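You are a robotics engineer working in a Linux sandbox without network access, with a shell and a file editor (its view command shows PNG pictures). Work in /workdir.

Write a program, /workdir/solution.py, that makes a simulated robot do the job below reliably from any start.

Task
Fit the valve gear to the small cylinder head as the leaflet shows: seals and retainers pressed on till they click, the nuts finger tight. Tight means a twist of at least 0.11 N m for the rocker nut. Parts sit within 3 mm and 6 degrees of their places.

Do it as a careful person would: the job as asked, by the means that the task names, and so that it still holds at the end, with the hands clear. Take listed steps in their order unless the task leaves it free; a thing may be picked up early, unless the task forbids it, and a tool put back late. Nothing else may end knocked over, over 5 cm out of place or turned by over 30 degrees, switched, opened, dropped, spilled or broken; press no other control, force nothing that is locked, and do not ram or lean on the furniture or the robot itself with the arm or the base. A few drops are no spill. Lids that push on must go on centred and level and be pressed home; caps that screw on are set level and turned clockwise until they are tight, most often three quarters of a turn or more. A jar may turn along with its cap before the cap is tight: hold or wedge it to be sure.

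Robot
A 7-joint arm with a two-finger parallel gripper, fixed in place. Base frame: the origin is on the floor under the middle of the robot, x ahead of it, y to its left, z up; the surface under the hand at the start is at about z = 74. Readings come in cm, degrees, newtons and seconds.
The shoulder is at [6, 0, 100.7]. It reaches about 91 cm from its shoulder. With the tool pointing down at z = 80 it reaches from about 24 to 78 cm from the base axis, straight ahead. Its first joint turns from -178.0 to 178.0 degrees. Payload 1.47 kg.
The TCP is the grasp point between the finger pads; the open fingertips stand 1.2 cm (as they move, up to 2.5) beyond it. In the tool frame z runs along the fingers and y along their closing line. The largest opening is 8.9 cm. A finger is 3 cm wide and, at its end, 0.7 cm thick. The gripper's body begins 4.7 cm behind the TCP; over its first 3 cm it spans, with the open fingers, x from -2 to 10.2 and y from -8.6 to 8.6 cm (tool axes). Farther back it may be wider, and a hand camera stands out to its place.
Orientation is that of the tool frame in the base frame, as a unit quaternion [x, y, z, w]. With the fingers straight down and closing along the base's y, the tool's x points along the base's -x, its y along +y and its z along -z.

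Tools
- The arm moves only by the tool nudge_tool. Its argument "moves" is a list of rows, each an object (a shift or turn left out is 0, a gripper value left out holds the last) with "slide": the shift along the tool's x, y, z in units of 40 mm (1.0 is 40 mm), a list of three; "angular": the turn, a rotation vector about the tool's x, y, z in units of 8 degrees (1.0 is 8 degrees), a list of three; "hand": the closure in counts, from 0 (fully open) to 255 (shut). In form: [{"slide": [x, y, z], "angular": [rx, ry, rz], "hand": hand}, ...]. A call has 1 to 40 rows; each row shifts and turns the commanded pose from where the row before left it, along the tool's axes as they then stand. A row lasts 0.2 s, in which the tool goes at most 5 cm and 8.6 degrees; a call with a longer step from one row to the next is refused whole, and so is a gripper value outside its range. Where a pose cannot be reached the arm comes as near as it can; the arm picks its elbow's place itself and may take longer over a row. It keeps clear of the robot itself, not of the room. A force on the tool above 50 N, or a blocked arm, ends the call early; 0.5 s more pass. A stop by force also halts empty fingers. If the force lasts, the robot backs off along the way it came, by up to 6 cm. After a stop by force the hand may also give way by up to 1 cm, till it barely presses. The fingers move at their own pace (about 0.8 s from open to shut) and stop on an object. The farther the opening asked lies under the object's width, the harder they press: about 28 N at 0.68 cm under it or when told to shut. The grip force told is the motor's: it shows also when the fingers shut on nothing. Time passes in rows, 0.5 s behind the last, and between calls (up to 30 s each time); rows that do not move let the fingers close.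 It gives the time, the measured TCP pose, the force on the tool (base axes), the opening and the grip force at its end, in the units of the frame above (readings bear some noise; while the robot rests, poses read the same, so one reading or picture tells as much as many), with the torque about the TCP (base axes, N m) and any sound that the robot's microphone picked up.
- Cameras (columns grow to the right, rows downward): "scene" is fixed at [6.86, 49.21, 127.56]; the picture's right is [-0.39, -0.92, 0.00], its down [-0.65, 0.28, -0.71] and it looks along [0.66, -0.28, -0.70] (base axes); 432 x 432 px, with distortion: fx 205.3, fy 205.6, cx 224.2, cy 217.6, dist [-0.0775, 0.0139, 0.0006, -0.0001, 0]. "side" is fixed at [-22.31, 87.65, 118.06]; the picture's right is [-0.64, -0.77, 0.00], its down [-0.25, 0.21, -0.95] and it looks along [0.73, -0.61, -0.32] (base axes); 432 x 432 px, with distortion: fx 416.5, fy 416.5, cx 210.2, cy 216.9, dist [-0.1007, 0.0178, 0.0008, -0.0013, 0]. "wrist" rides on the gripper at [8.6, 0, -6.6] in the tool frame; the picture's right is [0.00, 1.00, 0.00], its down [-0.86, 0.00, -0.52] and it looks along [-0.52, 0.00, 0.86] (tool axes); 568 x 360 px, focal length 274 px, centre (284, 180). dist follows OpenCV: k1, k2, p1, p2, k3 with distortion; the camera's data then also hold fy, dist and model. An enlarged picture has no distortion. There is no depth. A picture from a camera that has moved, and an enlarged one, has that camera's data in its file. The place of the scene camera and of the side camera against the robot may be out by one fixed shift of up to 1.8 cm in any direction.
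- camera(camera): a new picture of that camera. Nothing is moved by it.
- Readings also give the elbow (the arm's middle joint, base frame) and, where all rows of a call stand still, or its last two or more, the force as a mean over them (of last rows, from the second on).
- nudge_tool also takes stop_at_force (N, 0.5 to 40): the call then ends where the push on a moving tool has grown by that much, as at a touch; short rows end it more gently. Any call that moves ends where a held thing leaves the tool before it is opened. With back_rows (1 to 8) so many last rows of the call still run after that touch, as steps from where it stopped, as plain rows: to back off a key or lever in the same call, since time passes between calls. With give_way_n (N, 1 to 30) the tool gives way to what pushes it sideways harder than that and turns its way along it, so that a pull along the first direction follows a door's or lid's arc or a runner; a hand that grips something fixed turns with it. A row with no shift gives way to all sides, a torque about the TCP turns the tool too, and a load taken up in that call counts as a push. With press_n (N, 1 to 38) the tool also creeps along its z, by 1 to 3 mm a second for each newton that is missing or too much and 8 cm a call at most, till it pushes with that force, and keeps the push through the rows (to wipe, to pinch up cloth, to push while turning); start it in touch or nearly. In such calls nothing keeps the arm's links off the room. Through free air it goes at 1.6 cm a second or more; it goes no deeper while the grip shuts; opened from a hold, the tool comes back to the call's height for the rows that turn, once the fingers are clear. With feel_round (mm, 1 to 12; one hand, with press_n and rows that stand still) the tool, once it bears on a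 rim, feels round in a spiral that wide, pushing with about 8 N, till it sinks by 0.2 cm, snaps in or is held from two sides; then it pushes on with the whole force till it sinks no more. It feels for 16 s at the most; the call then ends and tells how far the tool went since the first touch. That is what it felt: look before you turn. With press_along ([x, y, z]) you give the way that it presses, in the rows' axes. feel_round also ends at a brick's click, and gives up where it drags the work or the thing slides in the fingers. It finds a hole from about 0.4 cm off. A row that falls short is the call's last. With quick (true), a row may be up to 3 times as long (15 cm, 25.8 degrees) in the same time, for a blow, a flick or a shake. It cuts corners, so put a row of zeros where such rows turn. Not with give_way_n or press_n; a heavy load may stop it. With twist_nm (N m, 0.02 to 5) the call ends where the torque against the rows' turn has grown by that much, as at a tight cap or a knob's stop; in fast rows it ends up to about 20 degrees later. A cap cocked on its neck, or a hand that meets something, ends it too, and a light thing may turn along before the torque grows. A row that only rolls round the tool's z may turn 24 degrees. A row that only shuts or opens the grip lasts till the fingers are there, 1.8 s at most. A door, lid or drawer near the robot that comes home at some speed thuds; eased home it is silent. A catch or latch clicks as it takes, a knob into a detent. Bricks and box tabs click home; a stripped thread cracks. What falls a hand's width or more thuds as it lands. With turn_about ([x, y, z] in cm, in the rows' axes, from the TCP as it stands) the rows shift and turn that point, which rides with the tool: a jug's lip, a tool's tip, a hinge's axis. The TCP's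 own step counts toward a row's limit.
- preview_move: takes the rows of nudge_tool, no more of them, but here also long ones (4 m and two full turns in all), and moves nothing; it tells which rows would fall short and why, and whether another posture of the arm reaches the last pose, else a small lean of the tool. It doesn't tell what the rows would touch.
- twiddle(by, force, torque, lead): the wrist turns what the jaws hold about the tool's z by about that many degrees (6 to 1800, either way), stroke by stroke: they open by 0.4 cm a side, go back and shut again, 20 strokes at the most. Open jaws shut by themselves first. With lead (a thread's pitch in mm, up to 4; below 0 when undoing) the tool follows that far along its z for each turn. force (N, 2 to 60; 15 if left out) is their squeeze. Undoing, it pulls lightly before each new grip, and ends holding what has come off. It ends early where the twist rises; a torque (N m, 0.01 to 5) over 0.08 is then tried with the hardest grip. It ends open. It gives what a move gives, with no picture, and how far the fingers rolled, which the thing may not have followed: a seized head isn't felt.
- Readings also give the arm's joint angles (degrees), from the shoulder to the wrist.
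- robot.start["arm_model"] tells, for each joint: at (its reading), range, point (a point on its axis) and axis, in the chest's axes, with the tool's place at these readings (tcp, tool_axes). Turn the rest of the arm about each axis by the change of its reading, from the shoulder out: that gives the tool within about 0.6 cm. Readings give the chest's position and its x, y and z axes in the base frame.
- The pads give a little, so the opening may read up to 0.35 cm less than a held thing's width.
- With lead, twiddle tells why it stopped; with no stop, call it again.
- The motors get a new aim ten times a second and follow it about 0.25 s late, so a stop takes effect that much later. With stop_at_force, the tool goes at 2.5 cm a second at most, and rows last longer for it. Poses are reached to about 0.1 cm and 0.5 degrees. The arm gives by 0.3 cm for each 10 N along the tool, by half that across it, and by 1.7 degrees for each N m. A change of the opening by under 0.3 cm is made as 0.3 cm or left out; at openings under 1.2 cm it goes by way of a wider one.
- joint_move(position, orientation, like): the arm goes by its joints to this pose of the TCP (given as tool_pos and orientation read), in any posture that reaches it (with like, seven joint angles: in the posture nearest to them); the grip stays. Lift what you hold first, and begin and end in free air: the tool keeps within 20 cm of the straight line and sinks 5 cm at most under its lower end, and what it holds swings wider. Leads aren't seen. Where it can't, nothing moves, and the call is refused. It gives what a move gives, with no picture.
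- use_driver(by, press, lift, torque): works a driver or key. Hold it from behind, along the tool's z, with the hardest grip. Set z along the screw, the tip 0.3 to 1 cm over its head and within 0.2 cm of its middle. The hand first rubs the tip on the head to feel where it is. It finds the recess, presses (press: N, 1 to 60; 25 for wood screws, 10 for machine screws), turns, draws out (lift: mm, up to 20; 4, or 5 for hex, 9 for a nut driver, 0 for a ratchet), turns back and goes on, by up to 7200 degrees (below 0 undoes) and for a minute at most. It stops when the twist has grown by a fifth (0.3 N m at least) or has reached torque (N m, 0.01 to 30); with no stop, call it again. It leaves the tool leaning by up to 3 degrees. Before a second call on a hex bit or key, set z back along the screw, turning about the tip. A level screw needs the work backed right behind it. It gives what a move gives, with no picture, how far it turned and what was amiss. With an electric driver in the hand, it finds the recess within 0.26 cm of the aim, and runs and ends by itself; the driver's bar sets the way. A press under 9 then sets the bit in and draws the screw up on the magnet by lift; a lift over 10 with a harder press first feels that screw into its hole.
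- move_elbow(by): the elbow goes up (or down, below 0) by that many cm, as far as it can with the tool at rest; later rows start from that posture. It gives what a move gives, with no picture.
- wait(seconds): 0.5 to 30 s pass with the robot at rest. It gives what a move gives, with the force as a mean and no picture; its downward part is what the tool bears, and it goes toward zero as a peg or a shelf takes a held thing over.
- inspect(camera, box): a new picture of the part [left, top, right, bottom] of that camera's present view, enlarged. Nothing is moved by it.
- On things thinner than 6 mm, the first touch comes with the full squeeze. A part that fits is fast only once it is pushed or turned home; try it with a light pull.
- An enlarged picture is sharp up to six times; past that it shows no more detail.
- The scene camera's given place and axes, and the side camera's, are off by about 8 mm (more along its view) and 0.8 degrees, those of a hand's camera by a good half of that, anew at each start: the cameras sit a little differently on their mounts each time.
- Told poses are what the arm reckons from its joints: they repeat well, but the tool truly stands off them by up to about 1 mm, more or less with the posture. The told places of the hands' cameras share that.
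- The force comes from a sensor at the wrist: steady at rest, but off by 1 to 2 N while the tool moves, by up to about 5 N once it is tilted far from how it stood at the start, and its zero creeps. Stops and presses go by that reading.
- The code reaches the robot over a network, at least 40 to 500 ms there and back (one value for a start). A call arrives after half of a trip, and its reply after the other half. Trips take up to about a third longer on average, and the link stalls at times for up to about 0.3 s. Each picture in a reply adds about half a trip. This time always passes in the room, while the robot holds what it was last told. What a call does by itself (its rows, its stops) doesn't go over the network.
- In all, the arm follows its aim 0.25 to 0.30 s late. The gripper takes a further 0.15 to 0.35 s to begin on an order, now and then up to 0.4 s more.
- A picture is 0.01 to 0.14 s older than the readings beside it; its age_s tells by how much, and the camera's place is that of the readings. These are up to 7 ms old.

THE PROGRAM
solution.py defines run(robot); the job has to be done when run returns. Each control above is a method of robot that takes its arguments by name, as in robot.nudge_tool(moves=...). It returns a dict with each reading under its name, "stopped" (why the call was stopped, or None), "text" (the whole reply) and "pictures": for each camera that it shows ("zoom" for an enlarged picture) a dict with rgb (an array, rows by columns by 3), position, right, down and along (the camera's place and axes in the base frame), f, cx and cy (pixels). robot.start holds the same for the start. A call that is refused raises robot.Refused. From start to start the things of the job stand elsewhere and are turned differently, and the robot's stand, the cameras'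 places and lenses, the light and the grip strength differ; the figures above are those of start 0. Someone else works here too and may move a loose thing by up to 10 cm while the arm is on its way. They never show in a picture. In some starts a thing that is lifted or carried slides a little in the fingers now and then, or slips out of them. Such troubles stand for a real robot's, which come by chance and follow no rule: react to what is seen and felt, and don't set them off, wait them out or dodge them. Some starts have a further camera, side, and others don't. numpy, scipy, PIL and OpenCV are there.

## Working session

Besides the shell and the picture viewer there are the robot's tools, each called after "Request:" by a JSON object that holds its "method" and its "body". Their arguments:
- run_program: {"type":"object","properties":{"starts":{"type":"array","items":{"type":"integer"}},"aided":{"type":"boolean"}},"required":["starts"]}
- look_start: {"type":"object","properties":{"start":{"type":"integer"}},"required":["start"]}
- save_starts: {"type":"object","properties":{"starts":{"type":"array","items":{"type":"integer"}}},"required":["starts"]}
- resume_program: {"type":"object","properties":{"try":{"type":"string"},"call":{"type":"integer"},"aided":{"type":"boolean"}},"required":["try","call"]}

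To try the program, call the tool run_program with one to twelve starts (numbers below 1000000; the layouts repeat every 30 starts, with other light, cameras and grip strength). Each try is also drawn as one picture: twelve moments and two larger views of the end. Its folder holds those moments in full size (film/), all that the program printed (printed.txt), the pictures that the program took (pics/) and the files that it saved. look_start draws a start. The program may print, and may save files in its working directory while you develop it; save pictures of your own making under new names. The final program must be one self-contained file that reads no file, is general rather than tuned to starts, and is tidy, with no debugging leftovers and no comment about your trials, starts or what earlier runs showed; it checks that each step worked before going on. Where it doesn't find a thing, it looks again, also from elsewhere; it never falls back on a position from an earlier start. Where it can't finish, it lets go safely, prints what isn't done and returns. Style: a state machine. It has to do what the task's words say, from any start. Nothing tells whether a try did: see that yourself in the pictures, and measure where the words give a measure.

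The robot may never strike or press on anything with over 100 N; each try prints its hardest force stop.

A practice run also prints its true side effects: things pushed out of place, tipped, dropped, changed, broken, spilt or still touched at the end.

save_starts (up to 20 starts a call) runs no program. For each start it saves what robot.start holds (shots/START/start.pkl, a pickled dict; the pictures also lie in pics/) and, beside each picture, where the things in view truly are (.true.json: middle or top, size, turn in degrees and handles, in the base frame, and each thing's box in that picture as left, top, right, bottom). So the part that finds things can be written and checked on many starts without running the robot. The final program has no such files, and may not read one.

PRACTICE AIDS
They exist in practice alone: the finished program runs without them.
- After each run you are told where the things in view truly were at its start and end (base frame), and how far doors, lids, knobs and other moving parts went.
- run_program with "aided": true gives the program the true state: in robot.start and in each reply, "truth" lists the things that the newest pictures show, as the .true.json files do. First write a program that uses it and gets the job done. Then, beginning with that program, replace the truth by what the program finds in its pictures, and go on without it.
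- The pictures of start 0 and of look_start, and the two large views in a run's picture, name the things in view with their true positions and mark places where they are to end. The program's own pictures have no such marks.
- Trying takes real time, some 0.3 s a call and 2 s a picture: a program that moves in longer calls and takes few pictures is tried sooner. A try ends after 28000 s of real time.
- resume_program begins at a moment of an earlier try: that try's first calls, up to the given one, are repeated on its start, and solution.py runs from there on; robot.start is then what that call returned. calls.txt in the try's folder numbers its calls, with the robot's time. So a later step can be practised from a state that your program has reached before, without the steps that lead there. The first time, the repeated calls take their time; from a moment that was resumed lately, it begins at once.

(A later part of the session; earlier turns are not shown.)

```bash
cd /workdir && for d in runs/030_*; do echo "== $d"; grep -h "HOOK" $d/log.txt | cut -c1-200; done
```

```text
== runs/030_start150
HOOK DROP green seal lift [-18.69  -4.38   5.12]
HOOK RECOVERED green seal 6 picks
HOOK DROP yellow seal lift [12.44 15.92  5.06]
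HOOK RECOVERED yellow seal 3 picks
HOOK DROP spring lift [-15.65  10.45   6.93]
HOOK RECOVERED spring 2 picks
HOOK DROP retainer lift [-4.99 19.81  6.39]
HOOK RECOVERED retainer 2 picks
HOOK DROP retainer lift [-5.02 25.28  6.46]
HOOK RECOVERED retainer 3 picks
HOOK DROP retainer carry [-4.95 36.04  6.39]
HOOK RECOVERED retainer 6 picks
HOOK DROP rocker arm lift [-12.5   -7.36   5.91]
HOOK RECOVERED rocker arm 4 picks
HOOK DROP rocker arm lift [ 12.42 -35.63   5.25]
HOOK RECOVERED rocker arm 4 picks
HOOK DROP nut lift [-10.85   3.55   5.54]
HOOK RECOVERED nut 3 picks
HOOK DROP nut carry [ -3.53 -43.09   5.49]
HOOK RECOVERED nut 4 picks
HOOK DROP spring lift [-9.47 11.44  7.  ]
HOOK RECOVERED spring 2 picks
== runs/030_start151
HOOK DROP green seal carry [-17.32  17.32   5.06]
HOOK RECOVERED green seal 2 picks
HOOK DROP yellow seal lift [-19.97  21.97   5.47]
HOOK RECOVERED yellow seal 3 picks
HOOK DROP spring lift [-15.5    9.93   7.01]
HOOK RECOVERED spring 2 picks
HOOK DROP retainer lift [-5.01 19.88  6.37]
HOOK RECOVERED retainer 3 picks
HOOK DROP retainer carry [-5.03 30.68  6.35]
HOOK RECOVERED retainer 3 picks
HOOK DROP retainer lift [-5.1  36.11  6.42]
HOOK RECOVERED retainer 3 picks
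HOOK DROP rocker arm lift [ 15.9  -20.47   5.6 ]
HOOK RECOVERED rocker arm 3 picks
HOOK DROP rocker arm lift [  0.24 -30.76   6.46]
HOOK RECOVERED rocker arm 3 picks
HOOK DROP nut lift [13.62 11.48  5.5 ]
HOOK RECOVERED nut 3 picks
HOOK DROP nut carry [-7.55 48.22  5.42]
HOOK RECOVERED nut 3 picks
HOOK DROP spring lift [ 6.2  42.67  6.89]
HOOK RECOVERED spring 2 picks
== runs/030_start153
HOOK DROP green seal lift [ 9.07 17.34  5.08]
HOOK RECOVERED green seal 6 picks
HOOK DROP yellow seal lift [ 6.91 31.3   5.07]
HOOK RECOVERED yellow seal 4 picks
HOOK DROP spring carry [-11.3   45.44   6.99]
HOOK RECOVERED spring 3 picks
HOOK DROP retainer carry [-7.12 32.04  6.38]
HOOK RECOVERED retainer 4 picks
HOOK DROP retainer lift [-6.84 21.16  6.36]
HOOK RECOVERED retainer 8 picks
HOOK DROP retainer carry [-7.44 37.24  6.37]
HOOK RECOVERED retainer 3 picks
HOOK DROP rocker arm lift [-18.29  -9.9    5.25]
HOOK RECOVERED rocker arm 4 picks
HOOK DROP rocker arm lift [-16.41 -26.22   5.21]
HOOK RECOVERED rocker arm 2 picks
HOOK DROP nut lift [-13.42 -15.82   5.48]
HOOK RECOVERED nut 5 picks
HOOK DROP nut lift [ 9.09 17.92  5.51]
HOOK RECOVERED nut 6 picks
HOOK DROP spring carry [-13.87  34.04   7.68]
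HOOK RECOVERED spring 2 picks
== runs/030_start157
HOOK DROP green seal lift [14.3   9.1   5.05]
HOOK RECOVERED green seal 9 picks
HOOK DROP yellow seal lift [-18.55  -8.76   5.47]
HOOK RECOVERED yellow seal 3 picks
HOOK DROP spring lift [-14.63   9.31   6.97]
HOOK RECOVERED spring 2 picks
HOOK DROP retainer lift [-5.16 26.16  6.35]
HOOK RECOVERED retainer 3 picks
HOOK DROP retainer lift [-4.79 20.76  6.43]
HOOK RECOVERED retainer 2 picks
HOOK DROP retainer lift [-5.65 31.53  6.39]
HOOK RECOVERED retainer 2 picks
HOOK DROP rocker arm lift [15.36 10.13  5.32]
HOOK RECOVERED rocker arm 3 picks
HOOK DROP rocker arm carry [ 11.81 -24.2    5.33]
HOOK RECOVERED rocker arm 2 picks
HOOK DROP nut lift [ 12.49 -38.09   5.43]
HOOK RECOVERED nut 4 picks
HOOK DROP nut lift [ 12.17 -38.06   5.53]
HOOK RECOVERED nut 5 picks
HOOK DROP spring lift [-11.75  -6.61   6.93]
HOOK RECOVERED spring 2 picks
== runs/030_start160
HOOK DROP green seal lift [-13.3   11.46   5.08]
HOOK RECOVERED green seal 3 picks
HOOK DROP yellow seal lift [-8.23 19.87  5.04]
HOOK RECOVERED yellow seal 3 picks
HOOK DROP spring lift [-15.87  22.91   6.89]
HOOK RECOVERED spring 2 picks
HOOK DROP retainer carry [ 5.3  26.73  6.38]
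HOOK RECOVERED retainer 3 picks
HOOK DROP retainer carry [ 5.95 21.36  6.45]
HOOK RECOVERED retainer 3 picks
HOOK DROP retainer lift [ 4.73 32.15  6.32]
HOOK RECOVERED retainer 2 picks
HOOK DROP rocker arm lift [-17.92 -18.68   5.27]
HOOK RECOVERED rocker arm 3 picks
HOOK DROP rocker arm lift [-6.16 49.33  5.29]
HOOK RECOVERED rocker arm 5 picks
HOOK DROP nut lift [-11.45  -8.17   5.03]
HOOK RECOVERED nut 4 picks
HOOK DROP nut lift [11.89 11.59  5.36]
HOOK RECOVERED nut 4 picks
HOOK DROP spring carry [-9.88 29.31  6.94]
HOOK RECOVERED spring 2 picks
== runs/030_start163
HOOK DROP green seal lift [-12.68  -4.3    5.1 ]
HOOK RECOVERED green seal 2 picks
HOOK DROP yellow seal lift [-18.23  10.09   5.22]
HOOK RECOVERED yellow seal 3 picks
HOOK DROP spring lift [-10.38  34.54   7.99]
HOOK RECOVERED spring 2 picks
HOOK DROP retainer lift [-5.24 30.72  6.55]
HOOK RECOVERED retainer 2 picks
HOOK DROP retainer carry [-5.21 36.19  6.55]
HOOK RECOVERED retainer 2 picks
HOOK DROP retainer lift [-5.16 25.36  6.56]
HOOK RECOVERED retainer 2 picks
HOOK DROP rocker arm lift [-12.16 -16.59   5.42]
HOOK RECOVERED rocker arm 4 picks
HOOK DROP rocker arm lift [-11.31 -17.65   5.35]
HOOK RECOVERED rocker arm 3 picks
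HOOK DROP nut carry [-10.48 -24.92   5.64]
HOOK RECOVERED nut 4 picks
HOOK DROP nut carry [-12.78 -22.82   5.68]
HOOK RECOVERED nut 4 picks
HOOK DROP spring lift [-10.29  21.31   7.82]
HOOK RECOVERED spring 2 picks
== runs/030_start166
HOOK DROP green seal carry [-17.26  29.21   5.09]
HOOK RECOVERED green seal 2 picks
HOOK DROP yellow seal lift [-19.59  24.67   5.47]
HOOK RECOVERED yellow seal 3 picks
HOOK DROP spring lift [-15.28  11.36   6.98]
HOOK RECOVERED spring 2 picks
HOOK DROP retainer lift [-5.02 19.85  6.35]
HOOK RECOVERED retainer 2 picks
HOOK DROP retainer lift [-5.01 25.27  6.4 ]
HOOK RECOVERED retainer 2 picks
HOOK DROP retainer lift [-5.05 30.66  6.41]
HOOK FAIL retainer lost
HOOK DROP rocker arm lift [ -4.89 -23.37   6.01]
HOOK RECOVERED rocker arm 2 picks
HOOK DROP rocker arm lift [ -9.12 -33.76   6.05]
HOOK RECOVERED rocker arm 2 picks
HOOK DROP nut lift [-18.18  -0.72   5.56]
HOOK FAIL nut lost
HOOK DROP nut lift [-13.21  -3.41   5.54]
HOOK FAIL nut lost
HOOK DROP spring lift [ 9.2  17.24  7.01]
HOOK RECOVERED spring 3 picks
== runs/030_start170
HOOK DROP green seal lift [-17.33  -1.09   5.01]
HOOK RECOVERED green seal 4 picks
HOOK DROP yellow seal lift [-14.98  11.75   5.19]
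HOOK RECOVERED yellow seal 4 picks
HOOK DROP spring lift [-11.58  29.95   7.77]
HOOK RECOVERED spring 2 picks
HOOK DROP retainer lift [-5.09 30.7   6.43]
HOOK RECOVERED retainer 4 picks
HOOK DROP retainer lift [-5.13 36.1   6.4 ]
HOOK RECOVERED retainer 2 picks
HOOK DROP retainer carry [-5.07 25.26  6.4 ]
HOOK FAIL retainer lost
HOOK DROP rocker arm lift [-15.07   3.59   5.19]
HOOK RECOVERED rocker arm 4 picks
HOOK DROP rocker arm carry [-17.5  -24.79   5.26]
HOOK RECOVERED rocker arm 5 picks
HOOK DROP nut lift [-12.02 -11.62   5.47]
HOOK RECOVERED nut 3 picks
HOOK DROP nut lift [-20.36 -36.9    5.49]
HOOK FAIL nut lost
HOOK DROP spring lift [-15.65  -6.01   6.93]
HOOK FAIL spring lost
== runs/030_start173
HOOK DROP green seal lift [13.03 17.44  5.11]
HOOK RECOVERED green seal 2 picks
HOOK DROP yellow seal lift [-18.65  23.23   5.05]
HOOK FAIL yellow seal lost
HOOK DROP spring lift [-14.98  11.21   6.98]
HOOK RECOVERED spring 4 picks
HOOK DROP retainer lift [-4.97 19.97  6.44]
HOOK RECOVERED retainer 2 picks
HOOK DROP retainer carry [-5.1  25.26  6.37]
HOOK RECOVERED retainer 4 picks
HOOK DROP retainer lift [-5.03 30.75  6.42]
HOOK RECOVERED retainer 2 picks
HOOK DROP rocker arm lift [-13.83   4.21   5.27]
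HOOK RECOVERED rocker arm 2 picks
HOOK DROP rocker arm lift [-15.42 -12.4    5.25]
HOOK RECOVERED rocker arm 2 picks
HOOK DROP nut lift [ -9.67 -11.72   5.37]
HOOK RECOVERED nut 3 picks
HOOK DROP nut lift [ 10.45 -25.13   5.51]
HOOK RECOVERED nut 3 picks
HOOK DROP spring carry [-19.36  15.03   6.92]
HOOK RECOVERED spring 2 picks
== runs/030_start175
HOOK DROP green seal lift [-17.12   6.6    5.14]
HOOK RECOVERED green seal 4 picks
HOOK DROP yellow seal lift [-12.49   1.71   5.05]
HOOK RECOVERED yellow seal 4 picks
HOOK DROP spring lift [-17.35   0.67   6.96]
HOOK RECOVERED spring 5 picks
HOOK DROP retainer lift [-5.03 19.87  6.42]
HOOK RECOVERED retainer 2 picks
HOOK DROP retainer lift [-5.11 25.25  6.4 ]
HOOK RECOVERED retainer 2 picks
HOOK DROP retainer lift [-5.07 30.7   6.27]
HOOK RECOVERED retainer 2 picks
HOOK DROP rocker arm carry [-17.45 -17.5    5.27]
HOOK RECOVERED rocker arm 4 picks
HOOK DROP rocker arm carry [ -6.06 -35.9    6.05]
HOOK RECOVERED rocker arm 2 picks
HOOK DROP nut lift [-16.93 -24.11   5.58]
HOOK RECOVERED nut 3 picks
HOOK DROP nut lift [ -1.07 -38.52   5.97]
HOOK RECOVERED nut 3 picks
HOOK DROP spring lift [-13.72  11.92   6.89]
HOOK RECOVERED spring 3 picks
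== runs/030_start176
HOOK DROP green seal lift [-11.01  11.21   5.03]
HOOK RECOVERED green seal 2 picks
HOOK DROP yellow seal lift [-14.07   3.55   5.03]
HOOK RECOVERED yellow seal 4 picks
HOOK DROP spring lift [-15.71  24.8    6.89]
HOOK RECOVERED spring 3 picks
HOOK DROP retainer lift [-5.06 19.89  6.37]
HOOK RECOVERED retainer 3 picks
HOOK DROP retainer carry [-5.08 25.25  6.36]
HOOK RECOVERED retainer 4 picks
HOOK DROP retainer carry [-5.05 30.66  6.32]
HOOK RECOVERED retainer 3 picks
HOOK DROP rocker arm lift [-11.57  -7.52   5.21]
HOOK RECOVERED rocker arm 4 picks
HOOK DROP rocker arm lift [-17.5  -36.71   5.19]
HOOK RECOVERED rocker arm 4 picks
HOOK DROP nut carry [ -7.87 -48.47   5.47]
HOOK RECOVERED nut 3 picks
HOOK DROP nut carry [ -2.59 -46.92   5.34]
HOOK RECOVERED nut 3 picks
HOOK DROP spring carry [-6.94 47.61  6.96]
HOOK RECOVERED spring 3 picks
== runs/030_start179
HOOK DROP green seal carry [12.62 26.22  5.1 ]
HOOK RECOVERED green seal 6 picks
HOOK DROP yellow seal carry [-0.5  25.45  5.9 ]
HOOK RECOVERED yellow seal 2 picks
HOOK DROP spring carry [-16.7   36.28   6.96]
HOOK FAIL spring lost
HOOK DROP retainer lift [-5.08 19.87  6.42]
HOOK RECOVERED retainer 4 picks
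HOOK DROP retainer carry [-5.87 24.67  6.41]
HOOK RECOVERED retainer 3 picks
HOOK DROP retainer carry [-5.66 30.08  6.47]
HOOK RECOVERED retainer 5 picks
HOOK DROP rocker arm lift [-17.34 -22.02   5.32]
HOOK RECOVERED rocker arm 2 picks
HOOK DROP rocker arm carry [-11.24 -32.58   6.08]
HOOK RECOVERED rocker arm 2 picks
HOOK DROP nut lift [12.1  23.32  5.46]
HOOK RECOVERED nut 3 picks
HOOK DROP nut lift [12.01 23.4   5.5 ]
HOOK RECOVERED nut 3 picks
HOOK DROP spring lift [-11.29  -9.85   6.91]
HOOK RECOVERED spring 2 picks
```

```bash
cd /workdir && wc -l src/*.py && cat src/m6_job.py
```

```text
   44 src/collect.py
   91 src/dbg.py
  110 src/m0_base.py
  140 src/m1_arm.py
  195 src/m2_head.py
  304 src/m3_parts.py
  204 src/m4_scene.py
  329 src/m5_plan.py
  487 src/m6_job.py
   52 src/x.py
 1956 total
# ---------------------------------------------------------------------------------------------
# The job
# ---------------------------------------------------------------------------------------------

STEPS = ([(GREEN_SEAL if port == "EX" else YELLOW_SEAL, station) for station, port in enumerate(PORTS)]
         + list(itertools.product((SPRING, RETAINER, ROCKER, NUT), range(len(STATIONS)))))
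SURVEYS = ((-30, 0, 30), (-45, -15, 0, 15, 45))
CLEAR_Z = DECK_Z + STUD_TIP + 7.0
TOUCH_FORCE = 6.0
CLICK_FORCES = (28, 35, 40)
NUT_TORQUE, NUT_LEAD = 0.2, 1.25
SEAT_TOLERANCE = 0.25
CLEAR_RIM = 1.8
MOST_STATES, MOST_SURVEYS = 80, 6


class Setback(Exception):
    """A step did not work out, but the job can go on."""


class Job:
    """A state machine: each state is a method that does one thing and returns the next state."""

    def __init__(self, robot):
        self.robot = robot
        self.arm = Arm(robot)
        self.camera = Camera(robot, self.arm)
        self.shoulder = self.arm.model.shoulder
        self.head = self.scene = None
        self.steps = list(STEPS)
        self.part = self.plan = self.grasp = None
        self.in_the_way = self.tight = self.stale = False
        self.excess = 0.0
        self.visits = Counter()

    def run(self):
        state = self.find_head
        while state:
            state = self.advance(state)

    def advance(self, state):
        """Runs one state. Each part has only so many of them, so the job always comes to an end."""
        self.visits[state] += 1
        if self.visits.total() > MOST_STATES or self.visits[self.survey] + self.visits[self.find_head] > MOST_SURVEYS:
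            return self.give_up("it got no further after many attempts")
        try:
            return state()
        except (Setback, self.robot.Refused, ValueError) as setback:
            print(f"Setback: {setback}.")
            return self.recover

    # ----- moving and looking

    @property
    def kind(self):
        return self.steps[0][0]

    @property
    def station(self):
        return self.steps[0][1]

    @property
    def goal(self):
        """The station to which the chosen part is to go, or None if it only has to make way."""
        return None if self.in_the_way else self.station

    def planner(self, moving=None, berth=WIDE_BERTH):
        return Planner(self.arm.model, self.scene, moving, berth)

    def slipped(self):
        return self.grasp and abs(self.arm.width - self.grasp.width) > 0.3

    def check_hold(self):
        if self.slipped():
            raise Setback(f"the {self.grasp.part.kind.name} has slipped")

    def travel(self, pose, planner):
        """Goes to a pose through free air; False if there is no way to it."""
        arm = self.arm
        joints = arm.model.solve(pose, margin=EASY_MARGIN)
        joints = arm.model.solve(pose) if joints is None else joints
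        points = np.r_[hand_points(arm.width), self.grasp.load if self.grasp else np.zeros((0, 3))]
        for sag in (2.5, 0.6) if joints is not None else ():
            for stop in planner.route(arm.joints, joints, points, sag) or ():
                if not arm.swing(pose if stop is joints else arm.model.forward(stop)[0], stop):
                    break
                self.check_hold()
                if arm.stopped:
                    raise Setback("the arm was stopped on its way")
                if stop is joints:
                    return True
        return False

    def go_above(self, pose, height):
        if not self.travel(pose.shifted(height * UP), self.planner()):
            raise Setback("there is no way to the next place")

    def look_from(self, poses):
        """Goes to the first of these poses that is in free air and within reach."""
        planner = self.planner()
        for pose in poses:
            joints = self.arm.model.solve(pose, margin=10.0)
            if joints is not None and planner.arm_headroom(joints, hand_points(self.arm.width)) > 2.0:
                if self.travel(pose, planner):
                    return True
        return False

    def look_at(self, point, distance, yaw=None, tilts=(19, 30, 8, 41, 0, 52)):
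        outward = bearing(point - self.shoulder)
        yaws = [outward + spin for spin in (0, 50, -50, 100, -100)]
        return self.look_from(looking(point, distance + more, side, tilt) for tilt in tilts for more in (0, 8)
                              for side in ([] if yaw is None else [yaw]) + yaws)

    # ----- states: finding things

    def find_head(self):
        self.arm.rise(max(0.0, 112 - self.arm.pose.p[2]))
        first = bearing(self.arm.pose.p - self.shoulder)
        for side in first + np.array([0, 45, -45, 90, -90]):
            point = np.r_[(self.shoulder + 52 * heading(side))[:2], DECK_Z]
            for _ in range(3):
                if not self.look_at(point, 52, tilts=(27, 35, 43)):
                    break
                view = self.camera.view()
                head = guess_head(view, Pose.level(*point, bearing(point - self.shoulder)), 45, 90)
                if head is None:
                    break
                point, close = head.p, self.camera.view(head.p, 14)
                head = fit_head([close], head)
                if head is not None and len(find_holes(close, head)[0]) >= 8:
                    self.head = head
                    return self.survey
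        return self.give_up("the cylinder head was not found")

    def survey(self):
        """Looks over the whole bench; the first time, it also measures how the camera is mounted."""
        camera, head = self.camera, self.head
        bench = self.scene.bench if self.scene else Pose.level(*head.p[:2], BENCH_Z, head.yaw)
        whole, tiles, rolls = [], [], []
        for y in SURVEYS[self.visits[self.survey] % 2 == 0]:
            if self.look_at(bench.out([0, y, 0]), 56, bench.yaw, (25, 32, 39, 46)):
                whole.append(camera.view())
                tiles += [camera.view(bench.out([x, y, 0]), 15) for x in (-12, 12)]
        if self.look_at(bench.out([18, 0, 0]), 62, bench.yaw, (44, 52, 36)):
            whole.append(camera.view())
        for point in head.out(box([9], (-8, 8), [BENCH_Z - DECK_Z])) if self.visits[self.survey] > 1 else ():
            if self.look_at(point, 36, head.yaw):
                tiles.append(camera.view(point, 11))
        for yaw in head.yaw + np.array([-120, 0, 120]) if self.scene is None else ():
            above = np.r_[head.p[:2], 105.0]
            if self.look_from(Pose(above + out * heading(yaw), hand_axes(yaw, tilt))
                              for out, tilt in ((3, 0), (0, 10), (-3, 20))):
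                rolls.append(camera.view())
        of_head = whole + rolls + [view for view in tiles if view.shows(head.out(HOLES)).all()]
        head = fit_head(of_head, head, calibrate=bool(rolls)) if whole else None
        if head is None:
            return self.find_head
        bench = bench if self.scene else Pose.level(*head.p[:2], BENCH_Z, head.yaw)
        scene = Scene(head, bench, whole[len(whole) // 2 - 1])
        scene.find_furniture(whole)
        if self.scene:
            scene.stacks, scene.parts, scene.missing = self.scene.stacks, self.scene.parts, self.scene.missing
        self.head, self.scene, self.stale = head, scene, False
        for view in tiles:
            scene.update(view)
        return self.choose if rolls or len(scene.parts) >= len(self.steps) else self.search_deck

    def search_deck(self):
        """Looks for a missing part between the posts."""
        self.scene.missing = True
        for point in self.head.out(box([0], (-6, 6), [0])):
            if self.look_at(point, 30, self.head.yaw):
                self.scene.update(self.camera.view(point, 8))
        return self.choose

    def choose(self):
        """Chooses the nearest part that is, or on a closer look may be, of the kind that is due."""
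        if not self.steps:
            return self.check_rockers
        parts = [part for part in self.scene.parts
                 if part.kind is self.kind or part.kind.colour == self.kind.colour and not part.sure]
        if not parts:
            return self.survey if self.visits[self.survey] < 4 else self.give_up(f"no {self.kind.name} was found")
        self.part, self.in_the_way = min(parts, key=lambda part: (
            part.tries + 3 * (part.kind is not self.kind), flat(part.frame.p - self.arm.pose.p))), False
        return self.examine

    def examine(self):
        """Looks closely at the chosen part and plans what to do with it."""
        scene, part = self.scene, self.part
        if self.stale:
            return self.survey
        if not self.look_at(part.middle, 30, bearing(part.middle - self.shoulder) + wrap(50 * part.tries, 150)):
            part.tries += 1
            return self.choose
        view = self.camera.view(part.middle, 7)
        if self.visits[self.survey] < 2 and scene.trays_moved(view):
            return self.survey
        near = [seen for seen, _ in scene.update(view) if seen.distance(part) < 2.0]
        if not near:
            scene.parts = [other for other in scene.parts if other is not part]
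            return self.look_round
        part = self.part = min(near, key=part.distance)
        part.sure = True
        if part.kind is not self.kind and not self.in_the_way:
            return self.choose
        for berth in (WIDE_BERTH, TIGHT_BERTH) if part.tries else (WIDE_BERTH,):
            self.plan = self.planner(part, berth).plan(part, self.goal)
            if self.plan:
                return self.pick
        part.tries += 1
        scene.misses.clear()
        others = [other for other in scene.parts if other is not part and flat(other.frame.p - part.frame.p) < 9]
        if self.in_the_way or not others:
            return self.choose
        self.part = min(others, key=lambda other: flat(other.frame.p - part.frame.p) + 3 * other.tries)
        self.in_the_way = True
        return self.examine

    def look_round(self):
        """Takes in the surroundings of a part that was not as expected."""
        if self.look_at(self.part.middle, 42):
            self.scene.update(self.camera.view(self.part.middle, 14))
        return self.choose

    # ----- states: picking up and setting down

    def pick(self):
        arm, part, grasp = self.arm, self.part, self.plan.grasp
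        part.tries += 1
        arm.grip(grasp.opening)
        self.go_above(grasp.pose, HOVER)
        if grasp.tilt == 0 and not self.centre_on(grasp):
            return self.look_round
        arm.slide(grasp.pose.shifted(HOVER * UP))
        self.scene.misses.append(grasp.pose)
        if not arm.slide(grasp.pose, 0.5, stop_at_force=TOUCH_FORCE):
            if arm.pose.p[2] > grasp.pose.p[2] + 0.25:
                arm.slide(grasp.pose.shifted(HOVER * UP))
                return self.look_round
            arm.rise(0.15)
        arm.grip(0)
        loosely = self.plan.release and grasp.least_width < arm.width < grasp.opening - 0.4
        if not loosely and abs(arm.width - grasp.width) > 0.3:
            arm.grip(grasp.opening)
            arm.rise(HOVER)
            return self.look_round
        grasp.width = arm.width
        self.take(grasp)
        self.scene.parts.remove(part)
        arm.rise(HOVER)
        self.check_hold()
        self.scene.misses.pop()
        return self.set_down if self.plan.release else self.bring

    def centre_on(self, grasp):
        """Corrects a grasp by a picture from just above it; False if that shows the part not to be as expected."""
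        part = grasp.part
        view = self.camera.view(part.middle, 2 + np.ptp(part.kind.hull, axis=0).max() / 2)
        for seen, outline in self.scene.detect(view):
            if seen.distance(part) < 0.7:
                if self.plan.release:
                    return True
                if seen.kind is not part.kind or seen.stance is not part.stance:
                    return False
                pose = fit_part(part, [outline]).pose
                if part.kind.rims:
                    top, strength = find_top(view, pose, part.kind, 0.6)
                    pose = top if strength > CLEAR_RIM else pose
                grasp.pose = grasp.pose.shifted((pose.p - part.pose.p) * [1, 1, 0])
                return True
        return bool(self.plan.release) and view.sample(self.scene.hidden(view), part.hull).mean() > 0.2

    def set_down(self):
        """Puts the held part on a spot of the bench that is seen to be free, turned as planned."""
        arm, grasp, pose = self.arm, self.grasp, self.plan.release
        for _ in range(3):
            self.go_above(pose, HOVER)
            spot = grasp.landing(pose).frame.p
            self.scene.update(self.camera.view(spot, 6))
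            planner = self.planner()
            if planner.has_room(grasp, pose):
                break
            pose = planner.release(grasp, self.plan.tilt, planner.free_spots(spot), self.goal) or pose
        else:
            raise Setback("there is no room to set the part down")
        self.check_hold()
        arm.slide(pose, 0.5, stop_at_force=TOUCH_FORCE)
        self.let_go()
        arm.rise(HOVER)
        self.part, self.in_the_way = grasp.landing(pose), False
        self.scene.parts.append(self.part)
        return self.examine

    def put_back(self):
        """Plans to set the held part down as it is, so that it can be taken afresh."""
        planner, grasp = self.planner(), self.grasp
        spots = planner.free_spots(self.arm.pose.p)
        first = (self.visits[self.put_back] - 1) % max(len(spots), 1)
        self.plan = Plan(grasp, planner.release(grasp, grasp.tilt, spots[first:] + spots[:first], self.goal), grasp.tilt)
        return self.set_down if self.plan.release else self.give_up("there is no room to set a part down")

    def take(self, grasp):
        self.grasp, self.scene.load = grasp, grasp.load

    def let_go(self):
        self.arm.grip(self.grasp.opening)
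        self.grasp = self.scene.load = None

    # ----- states: fitting

    def seated(self, above=0.0):
        return seated(self.plan.grasp, self.head, self.station).shifted(above * UP)

    def bring(self):
        """Carries the part to its post and measures both the head and the part in the fingers."""
        kind, seat, grasp = self.kind, self.kind.seat, self.grasp
        self.arm.heard, self.tight = "", False
        self.go_above(self.seated(), seat.hover)
        if not self.arm.slide(self.seated(seat.tip + 1.0 - seat.z), 0.5, stop_at_force=TOUCH_FORCE):
            raise Setback("something is in the way above the post")
        view = self.camera.view()
        self.check_hold()
        head = fit_head([view], self.head)
        if head is None:
            self.stale = True
            raise Setback("the head is not where it was")
        self.head = head
        if kind.rims:
            expected = view.tool @ grasp.held
            pose, strength = find_top(self.camera.view(expected.out(UP * kind.height), 2.0), expected, kind, 0.5)
            if strength > CLEAR_RIM and norm(pose.p - expected.p) < 0.2:
                grasp.held = view.tool.inverse() @ pose
            elif self.visits[self.put_back] < 2:
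                self.arm.rise(4.0)
                return self.put_back
        return self.thread

    def thread(self):
        """Lowers the part over its post, feeling round where it catches."""
        arm, seat = self.arm, self.kind.seat
        above, end = self.seated(seat.tip + 0.6 - seat.z), self.seated(seat.waits)
        arm.slide(above)
        for attempt in range(4):
            if attempt:
                arm.feel_round(1 + attempt)
                arm.rise(0.4)
                arm.settle()
            arm.rise(end.p[2] - 0.15 - arm.aim.p[2], step=0.3, stop_at_force=TOUCH_FORCE)
            short = arm.pose.p[2] - end.p[2]
            if self.kind is NUT and short < 0.13 and not self.slipped():
                return self.tighten
            if self.kind is not NUT and short < (0.6 if attempt else 0.13) or self.slipped():
                self.let_go()
                return self.feel_seat
        arm.rise(above.p[2] + 4.0 - arm.aim.p[2])
        self.check_hold()
        return self.put_back

    def tighten(self):
        """Runs the nut down until the wrist feels the full twist."""
        self.grasp = self.scene.load = None
        for _ in range(6):
            self.arm.twiddle(by=720, force=15, torque=NUT_TORQUE, lead=NUT_LEAD)
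            self.tight = "torque asked" in self.arm.stopped
            if self.tight:
                break
        return self.feel_seat

    def feel_seat(self):
        """Sets the fingertips on the part to feel how high it sits, and presses it home if it is to click."""
        arm, kind, seat = self.arm, self.kind, self.kind.seat
        top = self.head.out([seat.x, STATIONS[self.station], seat.z + kind.height + tip_reach(seat.gap)])
        above = Pose(top + (seat.waits + 0.8) * UP, self.seated().R)
        arm.rise(above.p[2] - arm.aim.p[2])
        arm.settle(tolerance=0.0)
        arm.slide(above)
        arm.grip(seat.gap)
        arm.rise(top[2] - 0.5 - arm.aim.p[2], step=0.15, stop_at_force=TOUCH_FORCE)
        self.excess = arm.pose.p[2] - top[2]
        for force in CLICK_FORCES if seat.clicks and -SEAT_TOLERANCE < self.excess < 0.7 else ():
            if "snap" not in arm.heard:
                arm.rise(-2.8, step=0.08, stop_at_force=force)
        arm.rise(2.5)
        arm.grip(self.plan.grasp.opening)
        arm.rise(CLEAR_Z - arm.aim.p[2])
        arm.settle()
        if self.excess <= -SEAT_TOLERANCE:
            raise Setback(f"the {kind.name} is not on its post")
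        if "snap" in arm.heard if seat.clicks else self.excess < SEAT_TOLERANCE and (self.tight or kind is not NUT):
            return self.tick_off
        return self.take_off

    def take_off(self):
        """Tries a part that doesn't seem home with a light pull; if it comes, it goes back to the bench."""
        arm, kind, grasp = self.arm, self.kind, self.plan.grasp
        arm.slide(self.seated(max(self.excess, 0.0)), 0.5, stop_at_force=TOUCH_FORCE)
        for _ in range(4 if kind is NUT else 0):
            arm.twiddle(by=-1080, force=15, lead=-NUT_LEAD)
            if "come off" in arm.stopped:
                break
        arm.grip(0)
        self.take(grasp)
        self.check_hold()
        fast = not arm.rise(1.0, step=0.1, stop_at_force=7)
        if fast:
            self.let_go()
        arm.rise(CLEAR_Z - arm.aim.p[2])
        self.check_hold()
        if not fast:
            return self.put_back
        if kind.seat.clicks and self.excess < SEAT_TOLERANCE:
            return self.tick_off
        return self.give_up(f"a {kind.name} is stuck on its post")

    def tick_off(self):
        kind, station = self.steps.pop(0)
        self.scene.stacks[station].append(kind)
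        self.scene.misses.clear()
        self.visits.clear()
        if kind is ROCKER and not self.straighten(station, 3.0):
            return self.give_up("a rocker arm does not point at its valve")
        return self.choose

    def straighten(self, station, tolerance):
        """Turns a rocker arm on its stud until it points at the valve; False if it doesn't."""
        arm, seat = self.arm, ROCKER.seat
        width = ROCKER.stances[0].grips[0].width
        place = Pose.level(*self.head.out([seat.x, STATIONS[station], seat.z]), self.head.yaw)
        for side in (0, 0, 50, -50, 0):
            rocker = Part(ROCKER, ROCKER.stances[0], place)
            if not self.look_at(rocker.middle, 24, self.head.yaw + side):
                continue
            rocker = self.scene.measure(self.camera.view(rocker.middle, 6), rocker)
            if rocker is None:
                continue
            if abs(wrap(rocker.frame.yaw - self.head.yaw)) < tolerance:
                return True
            pose = Pose(place.p + (seat.lift + tip_reach(width)) * UP, hand_axes(rocker.frame.yaw))
            arm.grip(width + SPARE_OPENING)
            self.go_above(pose, seat.hover)
            if arm.slide(pose, 0.5, stop_at_force=TOUCH_FORCE):
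                arm.grip(0)
                arm.slide(Pose(pose.p, hand_axes(self.head.yaw)), twist_nm=0.3)
                arm.grip(width + SPARE_OPENING)
            arm.rise(seat.hover)
        return False

    # ----- states: ending

    def check_rockers(self):
        if not all([self.straighten(station, 4.5) for station in range(len(STATIONS))]):
            return self.give_up("a rocker arm does not point at its valve")
        print("The valve gear is fitted.")
        return None

    def recover(self):
        """Gets the hand clear; then sets down what it still holds, or else looks at everything again.

        A part that was lost right above its post may have fallen into place.
        """
        arm = self.arm
        arm.note(self.robot.wait(seconds=1.0))
        arm.aim = arm.pose
        if self.grasp and arm.width < self.grasp.least_width:
            self.let_go()
            if not self.plan.release and not self.visits[self.take_off] and flat(arm.pose.p - self.seated().p) < 1.0:
                return self.feel_seat
        elif self.grasp:
            self.grasp.width = arm.width
        arm.rise(np.clip(CLEAR_Z + 1.0 - arm.pose.p[2], 1.0, 12.0), step=0.5, stop_at_force=15)
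        arm.settle()
        return self.put_back if self.grasp else self.survey if self.head else self.find_head

    def give_up(self, reason):
        """Sets down what is held and tells what isn't done."""
        if self.grasp:
            self.arm.rise(BENCH_Z - self.arm.aim.p[2], step=0.8, stop_at_force=TOUCH_FORCE)
            self.let_go()
            self.arm.rise(HOVER)
        left = ", ".join(f"{kind.name} {station + 1}" for kind, station in self.steps)
        print(f"Stopped, as {reason}." + (f" Not done: {left}." if left else ""))
        return None


def run(robot):
    Job(robot).run()
```

```bash
cd /workdir && cat src/x.py && cat rv.py && cat src/dbg.py
```

```text
TIME_CAP, MOST_STATES = 1900, 40
_T = {}
def PREPARE(job):
    job.steps = [(GREEN_SEAL, 0), (YELLOW_SEAL, 1), (SPRING, 1), (RETAINER, 0), (RETAINER, 2), (RETAINER, 3), (ROCKER, 0), (ROCKER, 2), (NUT, 1), (NUT, 3), (SPRING, 2)]
    _T['rng'] = np.random.default_rng(int(abs(np.sum(job.robot.start['pictures']['wrist']['rgb']))) % 100000)
def _drop(job):
    arm, r = job.arm, _T['rng']; _T['dropped'] = True
    for p in job.scene.parts:
        if p.kind.colour == job.kind.colour: p.tries += 40
    far = flat(arm.pose.p - job.head.p) > 22
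    if r.random() < 0.55 or not far:
        L('HOOK DROP', job.kind.name, 'lift', _hf(arm.pose.p)); arm.rise(-r.uniform(0, 6)); arm.grip(arm.width + 0.6)
    else:
        L('HOOK DROP', job.kind.name, 'carry', _hf(arm.pose.p))
        d = 2.6 * heading(bearing(job.head.p - arm.pose.p)) + 1.0 * UP
        rows = [{'slide': (arm.aim.R.T @ d / 4).tolist()} for _ in range(4)]
        rows[0]['hand'] = float(255 * (1 - min(arm.width + 0.8, OPEN) / OPEN))
        arm.note(job.robot.nudge_tool(moves=rows))
    arm.settle(); arm.rise(3.0); arm.grip(0)
    raise Setback('forced drop')
def _next(job, ok):
    for p in job.scene.parts:
        if p.kind.colour == job.kind.colour and _T.get('dropped'):
            p.tries = p.tries - 40 if p.tries >= 40 else p.tries + 80 * (not ok)
    _T['dropped'] = False; job.steps.pop(0); job.visits.clear(); job.scene.misses.clear()
    return job.choose if job.steps else None
_set0, _choose0 = Job.set_down, Job.choose
def _set(self):
    if not _T.get('dropped') and not self.in_the_way and _T['rng'].random() < 0.4: _drop(self)
    return _set0(self)
def _bring(self):
    if not _T.get('dropped'): _drop(self)
    L('HOOK RECOVERED', self.kind.name, self.visits[self.pick], 'picks')
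    for y in sorted((22, -22, 32, -32), key=lambda y: abs(y - self.scene.bench.within(self.arm.pose.p)[1])):
        p = self.scene.bench.out([self.scene.front - 7, y, 16])
        if self.travel(Pose(p, hand_axes(bearing(p - self.shoulder))), self.planner()): break
    self.let_go()
    return _next(self, True)
def _choose(self):
    nxt = _choose0(self)
    if nxt == self.examine and self.part.tries >= 40:
        return self.survey if self.visits[self.survey] < 3 else self.give_up('lost')
    return nxt
def _give(self, reason):
    L('HOOK FAIL', self.kind.name, reason)
    if self.grasp: self.let_go()
    return _next(self, False)
_bring.__name__ = 'bring'; _set.__name__ = 'set_down'; _choose.__name__ = 'choose'
Job.bring, Job.set_down, Job.choose, Job.give_up = _bring, _set, _choose, _give
_print0 = _print
def _print(*a, **k):
    if 'file' in k or 'END' in str(a[0]): _print0(*a, **k)
# rebuild views / scenes from a run
import sys,glob,pickle,time,re
import numpy as np,cv2
from montage import montage
np.set_printoptions(suppress=True,linewidth=200,precision=2)
exec('\n\n'.join(open(f).read() for f in sorted(glob.glob('/workdir/src/m[0-6]_*.py'))))
def view(run,n):
    d=pickle.load(open(f'/workdir/runs/{run}/v{n:03d}.pkl','rb'))
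    v=View(dict(rgb=cv2.imdecode(d['rgb'],1),f=d['f'],cx=d['c'][0]+.5,cy=d['c'][1]+.5),Pose(*d['tool']),d['width'],d['error']); v.truth=d['truth']; v.state=d['state']; return v
ALL={k.name:k for k in KINDS+(TRAY,LEAFLET)}
def part(t): k=ALL[t[0]]; return Part(k,k.stances[t[1]],Pose.level(*t[2],t[3]),t[4],t[5]>=18,t[6])
def mk(d):
    S=Scene.__new__(Scene); S.head=Pose.level(*d['head'][0],d['head'][1]); S.bench=Pose.level(*d['bench'][0],d['bench'][1]) if 'bench' in d else Pose.level(*S.head.p[:2],BENCH_Z,S.head.yaw)
    S.bench_colour=d['colour']; S.front=d['front']; S.sides=d['sides']; S.trays={k:part(t) for k,t in d['trays'].items()}; S.leaflet=d['leaflet'] and part(d['leaflet'])
    S.load=None; S.misses=[]; S.missing=False; S.parts=[part(t) for t in d['parts']]; S.stacks=[[ALL[n] for n in st] for st in d['stacks']]; return S
def scene(run,pic):
    ds=pickle.load(open(f'/workdir/runs/{run}/scenes.pkl','rb')); return mk(([d for d in ds if d[1]<pic] or ds[:1])[-1][2])
def pics(run,state):
    out=[];st=None
    for l in open(f'/workdir/runs/{run}/log.txt'):
        if m:=re.match(r'== (\w+) c\d+ step(\d+)',l): st,step=m[1],int(m[2])
        elif (m:=re.match(r'\s+pic(\d+) half(\S+)',l)) and st==state: out.append((int(m[1]),step,float(m[2])))
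    return out
def bgr(v): return np.ascontiguousarray(v.rgb[...,::-1])
def poly(im,v,pts,c=(255,255,255),hull=True):
    p=np.clip(v.project(pts),-3000,3000).astype(np.float32)
    cv2.polylines(im,[((cv2.convexHull(p) if hull else p)*8).astype(np.int32)],True,c,1,cv2.LINE_AA,3)
def kin(run): return Kinematics(pickle.load(open(f'/workdir/shots/{int(run.split("start")[1])%30}/start.pkl','rb')))


# ======== DEV ONLY ========
import pickle as _pk, time as _tm, traceback as _tb
np.set_printoptions(suppress=True, linewidth=200, precision=2)
_log = None
def L(*a):
    print(*a, file=_log, flush=True)
def _name(st): return getattr(st, '__name__', str(st))
_J = {}
def _hf(p):
    j = _J['j']
    return np.round(j.head.within(p), 2) if j.head is not None else np.round(p, 2)
def _desc(p): return f"{p.kind.name}/{p.stance.name} at{np.round(_J['j'].scene.bench.within(p.frame.p),2)} yaw{p.frame.yaw:.0f} mf{p.misfit:.2f} tr{p.tries}"
class _Spy:
    def __init__(s, robot): s.r = robot; s.start = robot.start; s.Refused = robot.Refused; s.n = 0; s.pics = 0; s.truth = []
    def __getattr__(s, name):
        def call(**k):
            try: r = getattr(s.r, name)(**k)
            except s.r.Refused as e:
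                L('    REFUSED', name, str(e)[:200], np.round(k.get('like', 0)), 'from', _J['j'].arm.joints); raise
            s.n += 1
            if 'truth' in r and r.get('pictures'): s.truth = r['truth']
            if name in ('camera', 'inspect'): s.pics += 1; return r
            opts = {a: b for a, b in k.items() if a not in ('moves', 'position', 'orientation', 'like')}
            if name == 'nudge_tool' and 'hand' in k['moves'][0]: opts['hand'] = round(8.88 * (1 - k['moves'][0]['hand'] / 255), 2)
            ex = {a: r[a] for a in ('heard', 'fingers rolled', 'the tool went since the first touch') if r.get(a) is not None}
            if r.get('stopped'): ex['stop'] = r['stopped'][:110]
            if name == 'joint_move': ex['dq'] = int(np.abs(np.array(r['joint angles']) - k['like']).max())
            if name != 'wait' or ex: L(f"    c{s.n} t{r['time']} {name[:5]}{opts or ''} p{_hf(np.array(r['tool_pos']))} w{r['width']} F{r['ft_force']} {ex or ''}")
            return r
        return call
_view0 = Camera.view
def _view(self, point=None, half=0.0):
    v = _view0(self, point, half); n = self.robot.pics
    L(f"    pic{n} half{half:.1f}")
    _pk.dump(dict(rgb=cv2.imencode('.png', v.rgb)[1], f=v.f, c=v.centre, tool=(v.tool.p, v.tool.R), width=v.width, error=v.error.copy(), truth=self.robot.truth, state=_J.get('state')), open(f'v{n:03d}.pkl', 'wb'))
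    return v
Camera.view = _view
_top0 = find_top
def find_top(view, pose, kind, reach):
    p, st = _top0(view, pose, kind, reach); L(f"    find_top {kind.name} shift(tool){view.tool.R.T @ (p.p - pose.p)} strength {st:.2f}"); return p, st
_fh0 = fit_head
def fit_head(views, head, calibrate=False):
    h = _fh0(views, head, calibrate)
    L('    fit_head', None if h is None else (h.p.round(2), round(h.yaw, 2), 'shift', head.within(h.p).round(2), [len(find_holes(v, h)[0]) for v in views]), views[0].error if calibrate else ''); return h
_up0 = Scene.update
def _up(self, view):
    f = _up0(self, view)
    if _J.get('state') != 'survey': L('    sees', '; '.join(_desc(p) for p, _ in f))
    return f
Scene.update = _up
_me0 = Scene.measure
def _me(self, view, part):
    r = _me0(self, view, part); L('    measure', r and (_desc(r), round(wrap(r.frame.yaw - self.head.yaw), 1))); return r
Scene.measure = _me
def _dump(job):
    sc = job.scene
    d = lambda p: (p.kind.name, p.kind.stances.index(p.stance), p.frame.p, p.frame.yaw, p.misfit, 25 * p.sure, p.tries)
    return dict(head=(job.head.p, job.head.yaw), bench=(sc.bench.p, sc.bench.yaw), colour=sc.bench_colour, front=sc.front, sides=sc.sides, trays={k: d(v) for k, v in sc.trays.items()}, leaflet=sc.leaflet and d(sc.leaflet), parts=[d(p) for p in sc.parts], stacks=[[k.name for k in st] for st in sc.stacks], error=job.camera.error.copy(), slants=job.camera.slants, left=len(job.steps), joints=job.arm.joints)
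_print = print
def print(*a, **k):
    _print(*a, **k)
    if 'file' not in k and _log: _print('  SETBACK' if 'Setback' in str(a[0]) else '  PRINT', *a, file=_log, flush=True)
TIME_CAP, CALL_CAP = 3300, 1700
def run(robot):
    global _log
    _log = open('log.txt', 'w'); spy = _Spy(robot); job = _J['j'] = Job(spy)
    state = job.find_head; dumps = []
    if 'PREPARE' in globals(): state = PREPARE(job) or state
    t_first = robot.start['time']
    while state:
        if job.arm.reply['time'] - t_first > TIME_CAP or spy.n > CALL_CAP: print('DEV CAP reached'); break
        _J['state'] = was = _name(state); t0 = _tm.process_time()
        L(f"== {was} c{spy.n} step{20 - len(job.steps)} visits{job.visits.total()}")
        if job.scene and was in ('examine', 'bring', 'recover', 'set_down'):
            dumps.append((spy.n, spy.pics, _dump(job))); _pk.dump(dumps, open('scenes.pkl', 'wb'))
            if was == 'examine': L('    part', _desc(job.part))
        try:
            state = job.advance(state)
            if was == 'survey' and job.scene:
                sc = job.scene
                L('    scene', sc.front, sc.sides, [_desc(t) for t in sc.trays.values()], sc.leaflet and _desc(sc.leaflet), [sum(p.kind is k for p in sc.parts) for k in KINDS])
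            if _name(state) == 'pick':
                g = job.plan.grasp; rel = job.plan.release
                L(f"    plan tilt{g.tilt} yaw{wrap(g.yaw - bearing(g.pose.p - job.shoulder)):.0f} r{flat(g.pose.p - job.shoulder):.0f} w{g.width} {g.part.stance.name} op{g.opening:.1f} held{g.held.p}", rel and f"-> {_hf(rel.p)} tilt{np.degrees(np.arcsin(rel.R[2, 0])):.0f}")
        except Exception:
            L(_tb.format_exc()); raise
        if _tm.process_time() - t0 > 6: L(f'    cpu {_tm.process_time() - t0:.1f}')
        if 'STOP' in globals() and STOP(job, state): break
    L('END', len(job.steps)); _print('END left', len(job.steps), 'calls', spy.n, 'pics', spy.pics, 't', job.arm.reply['time'])
```

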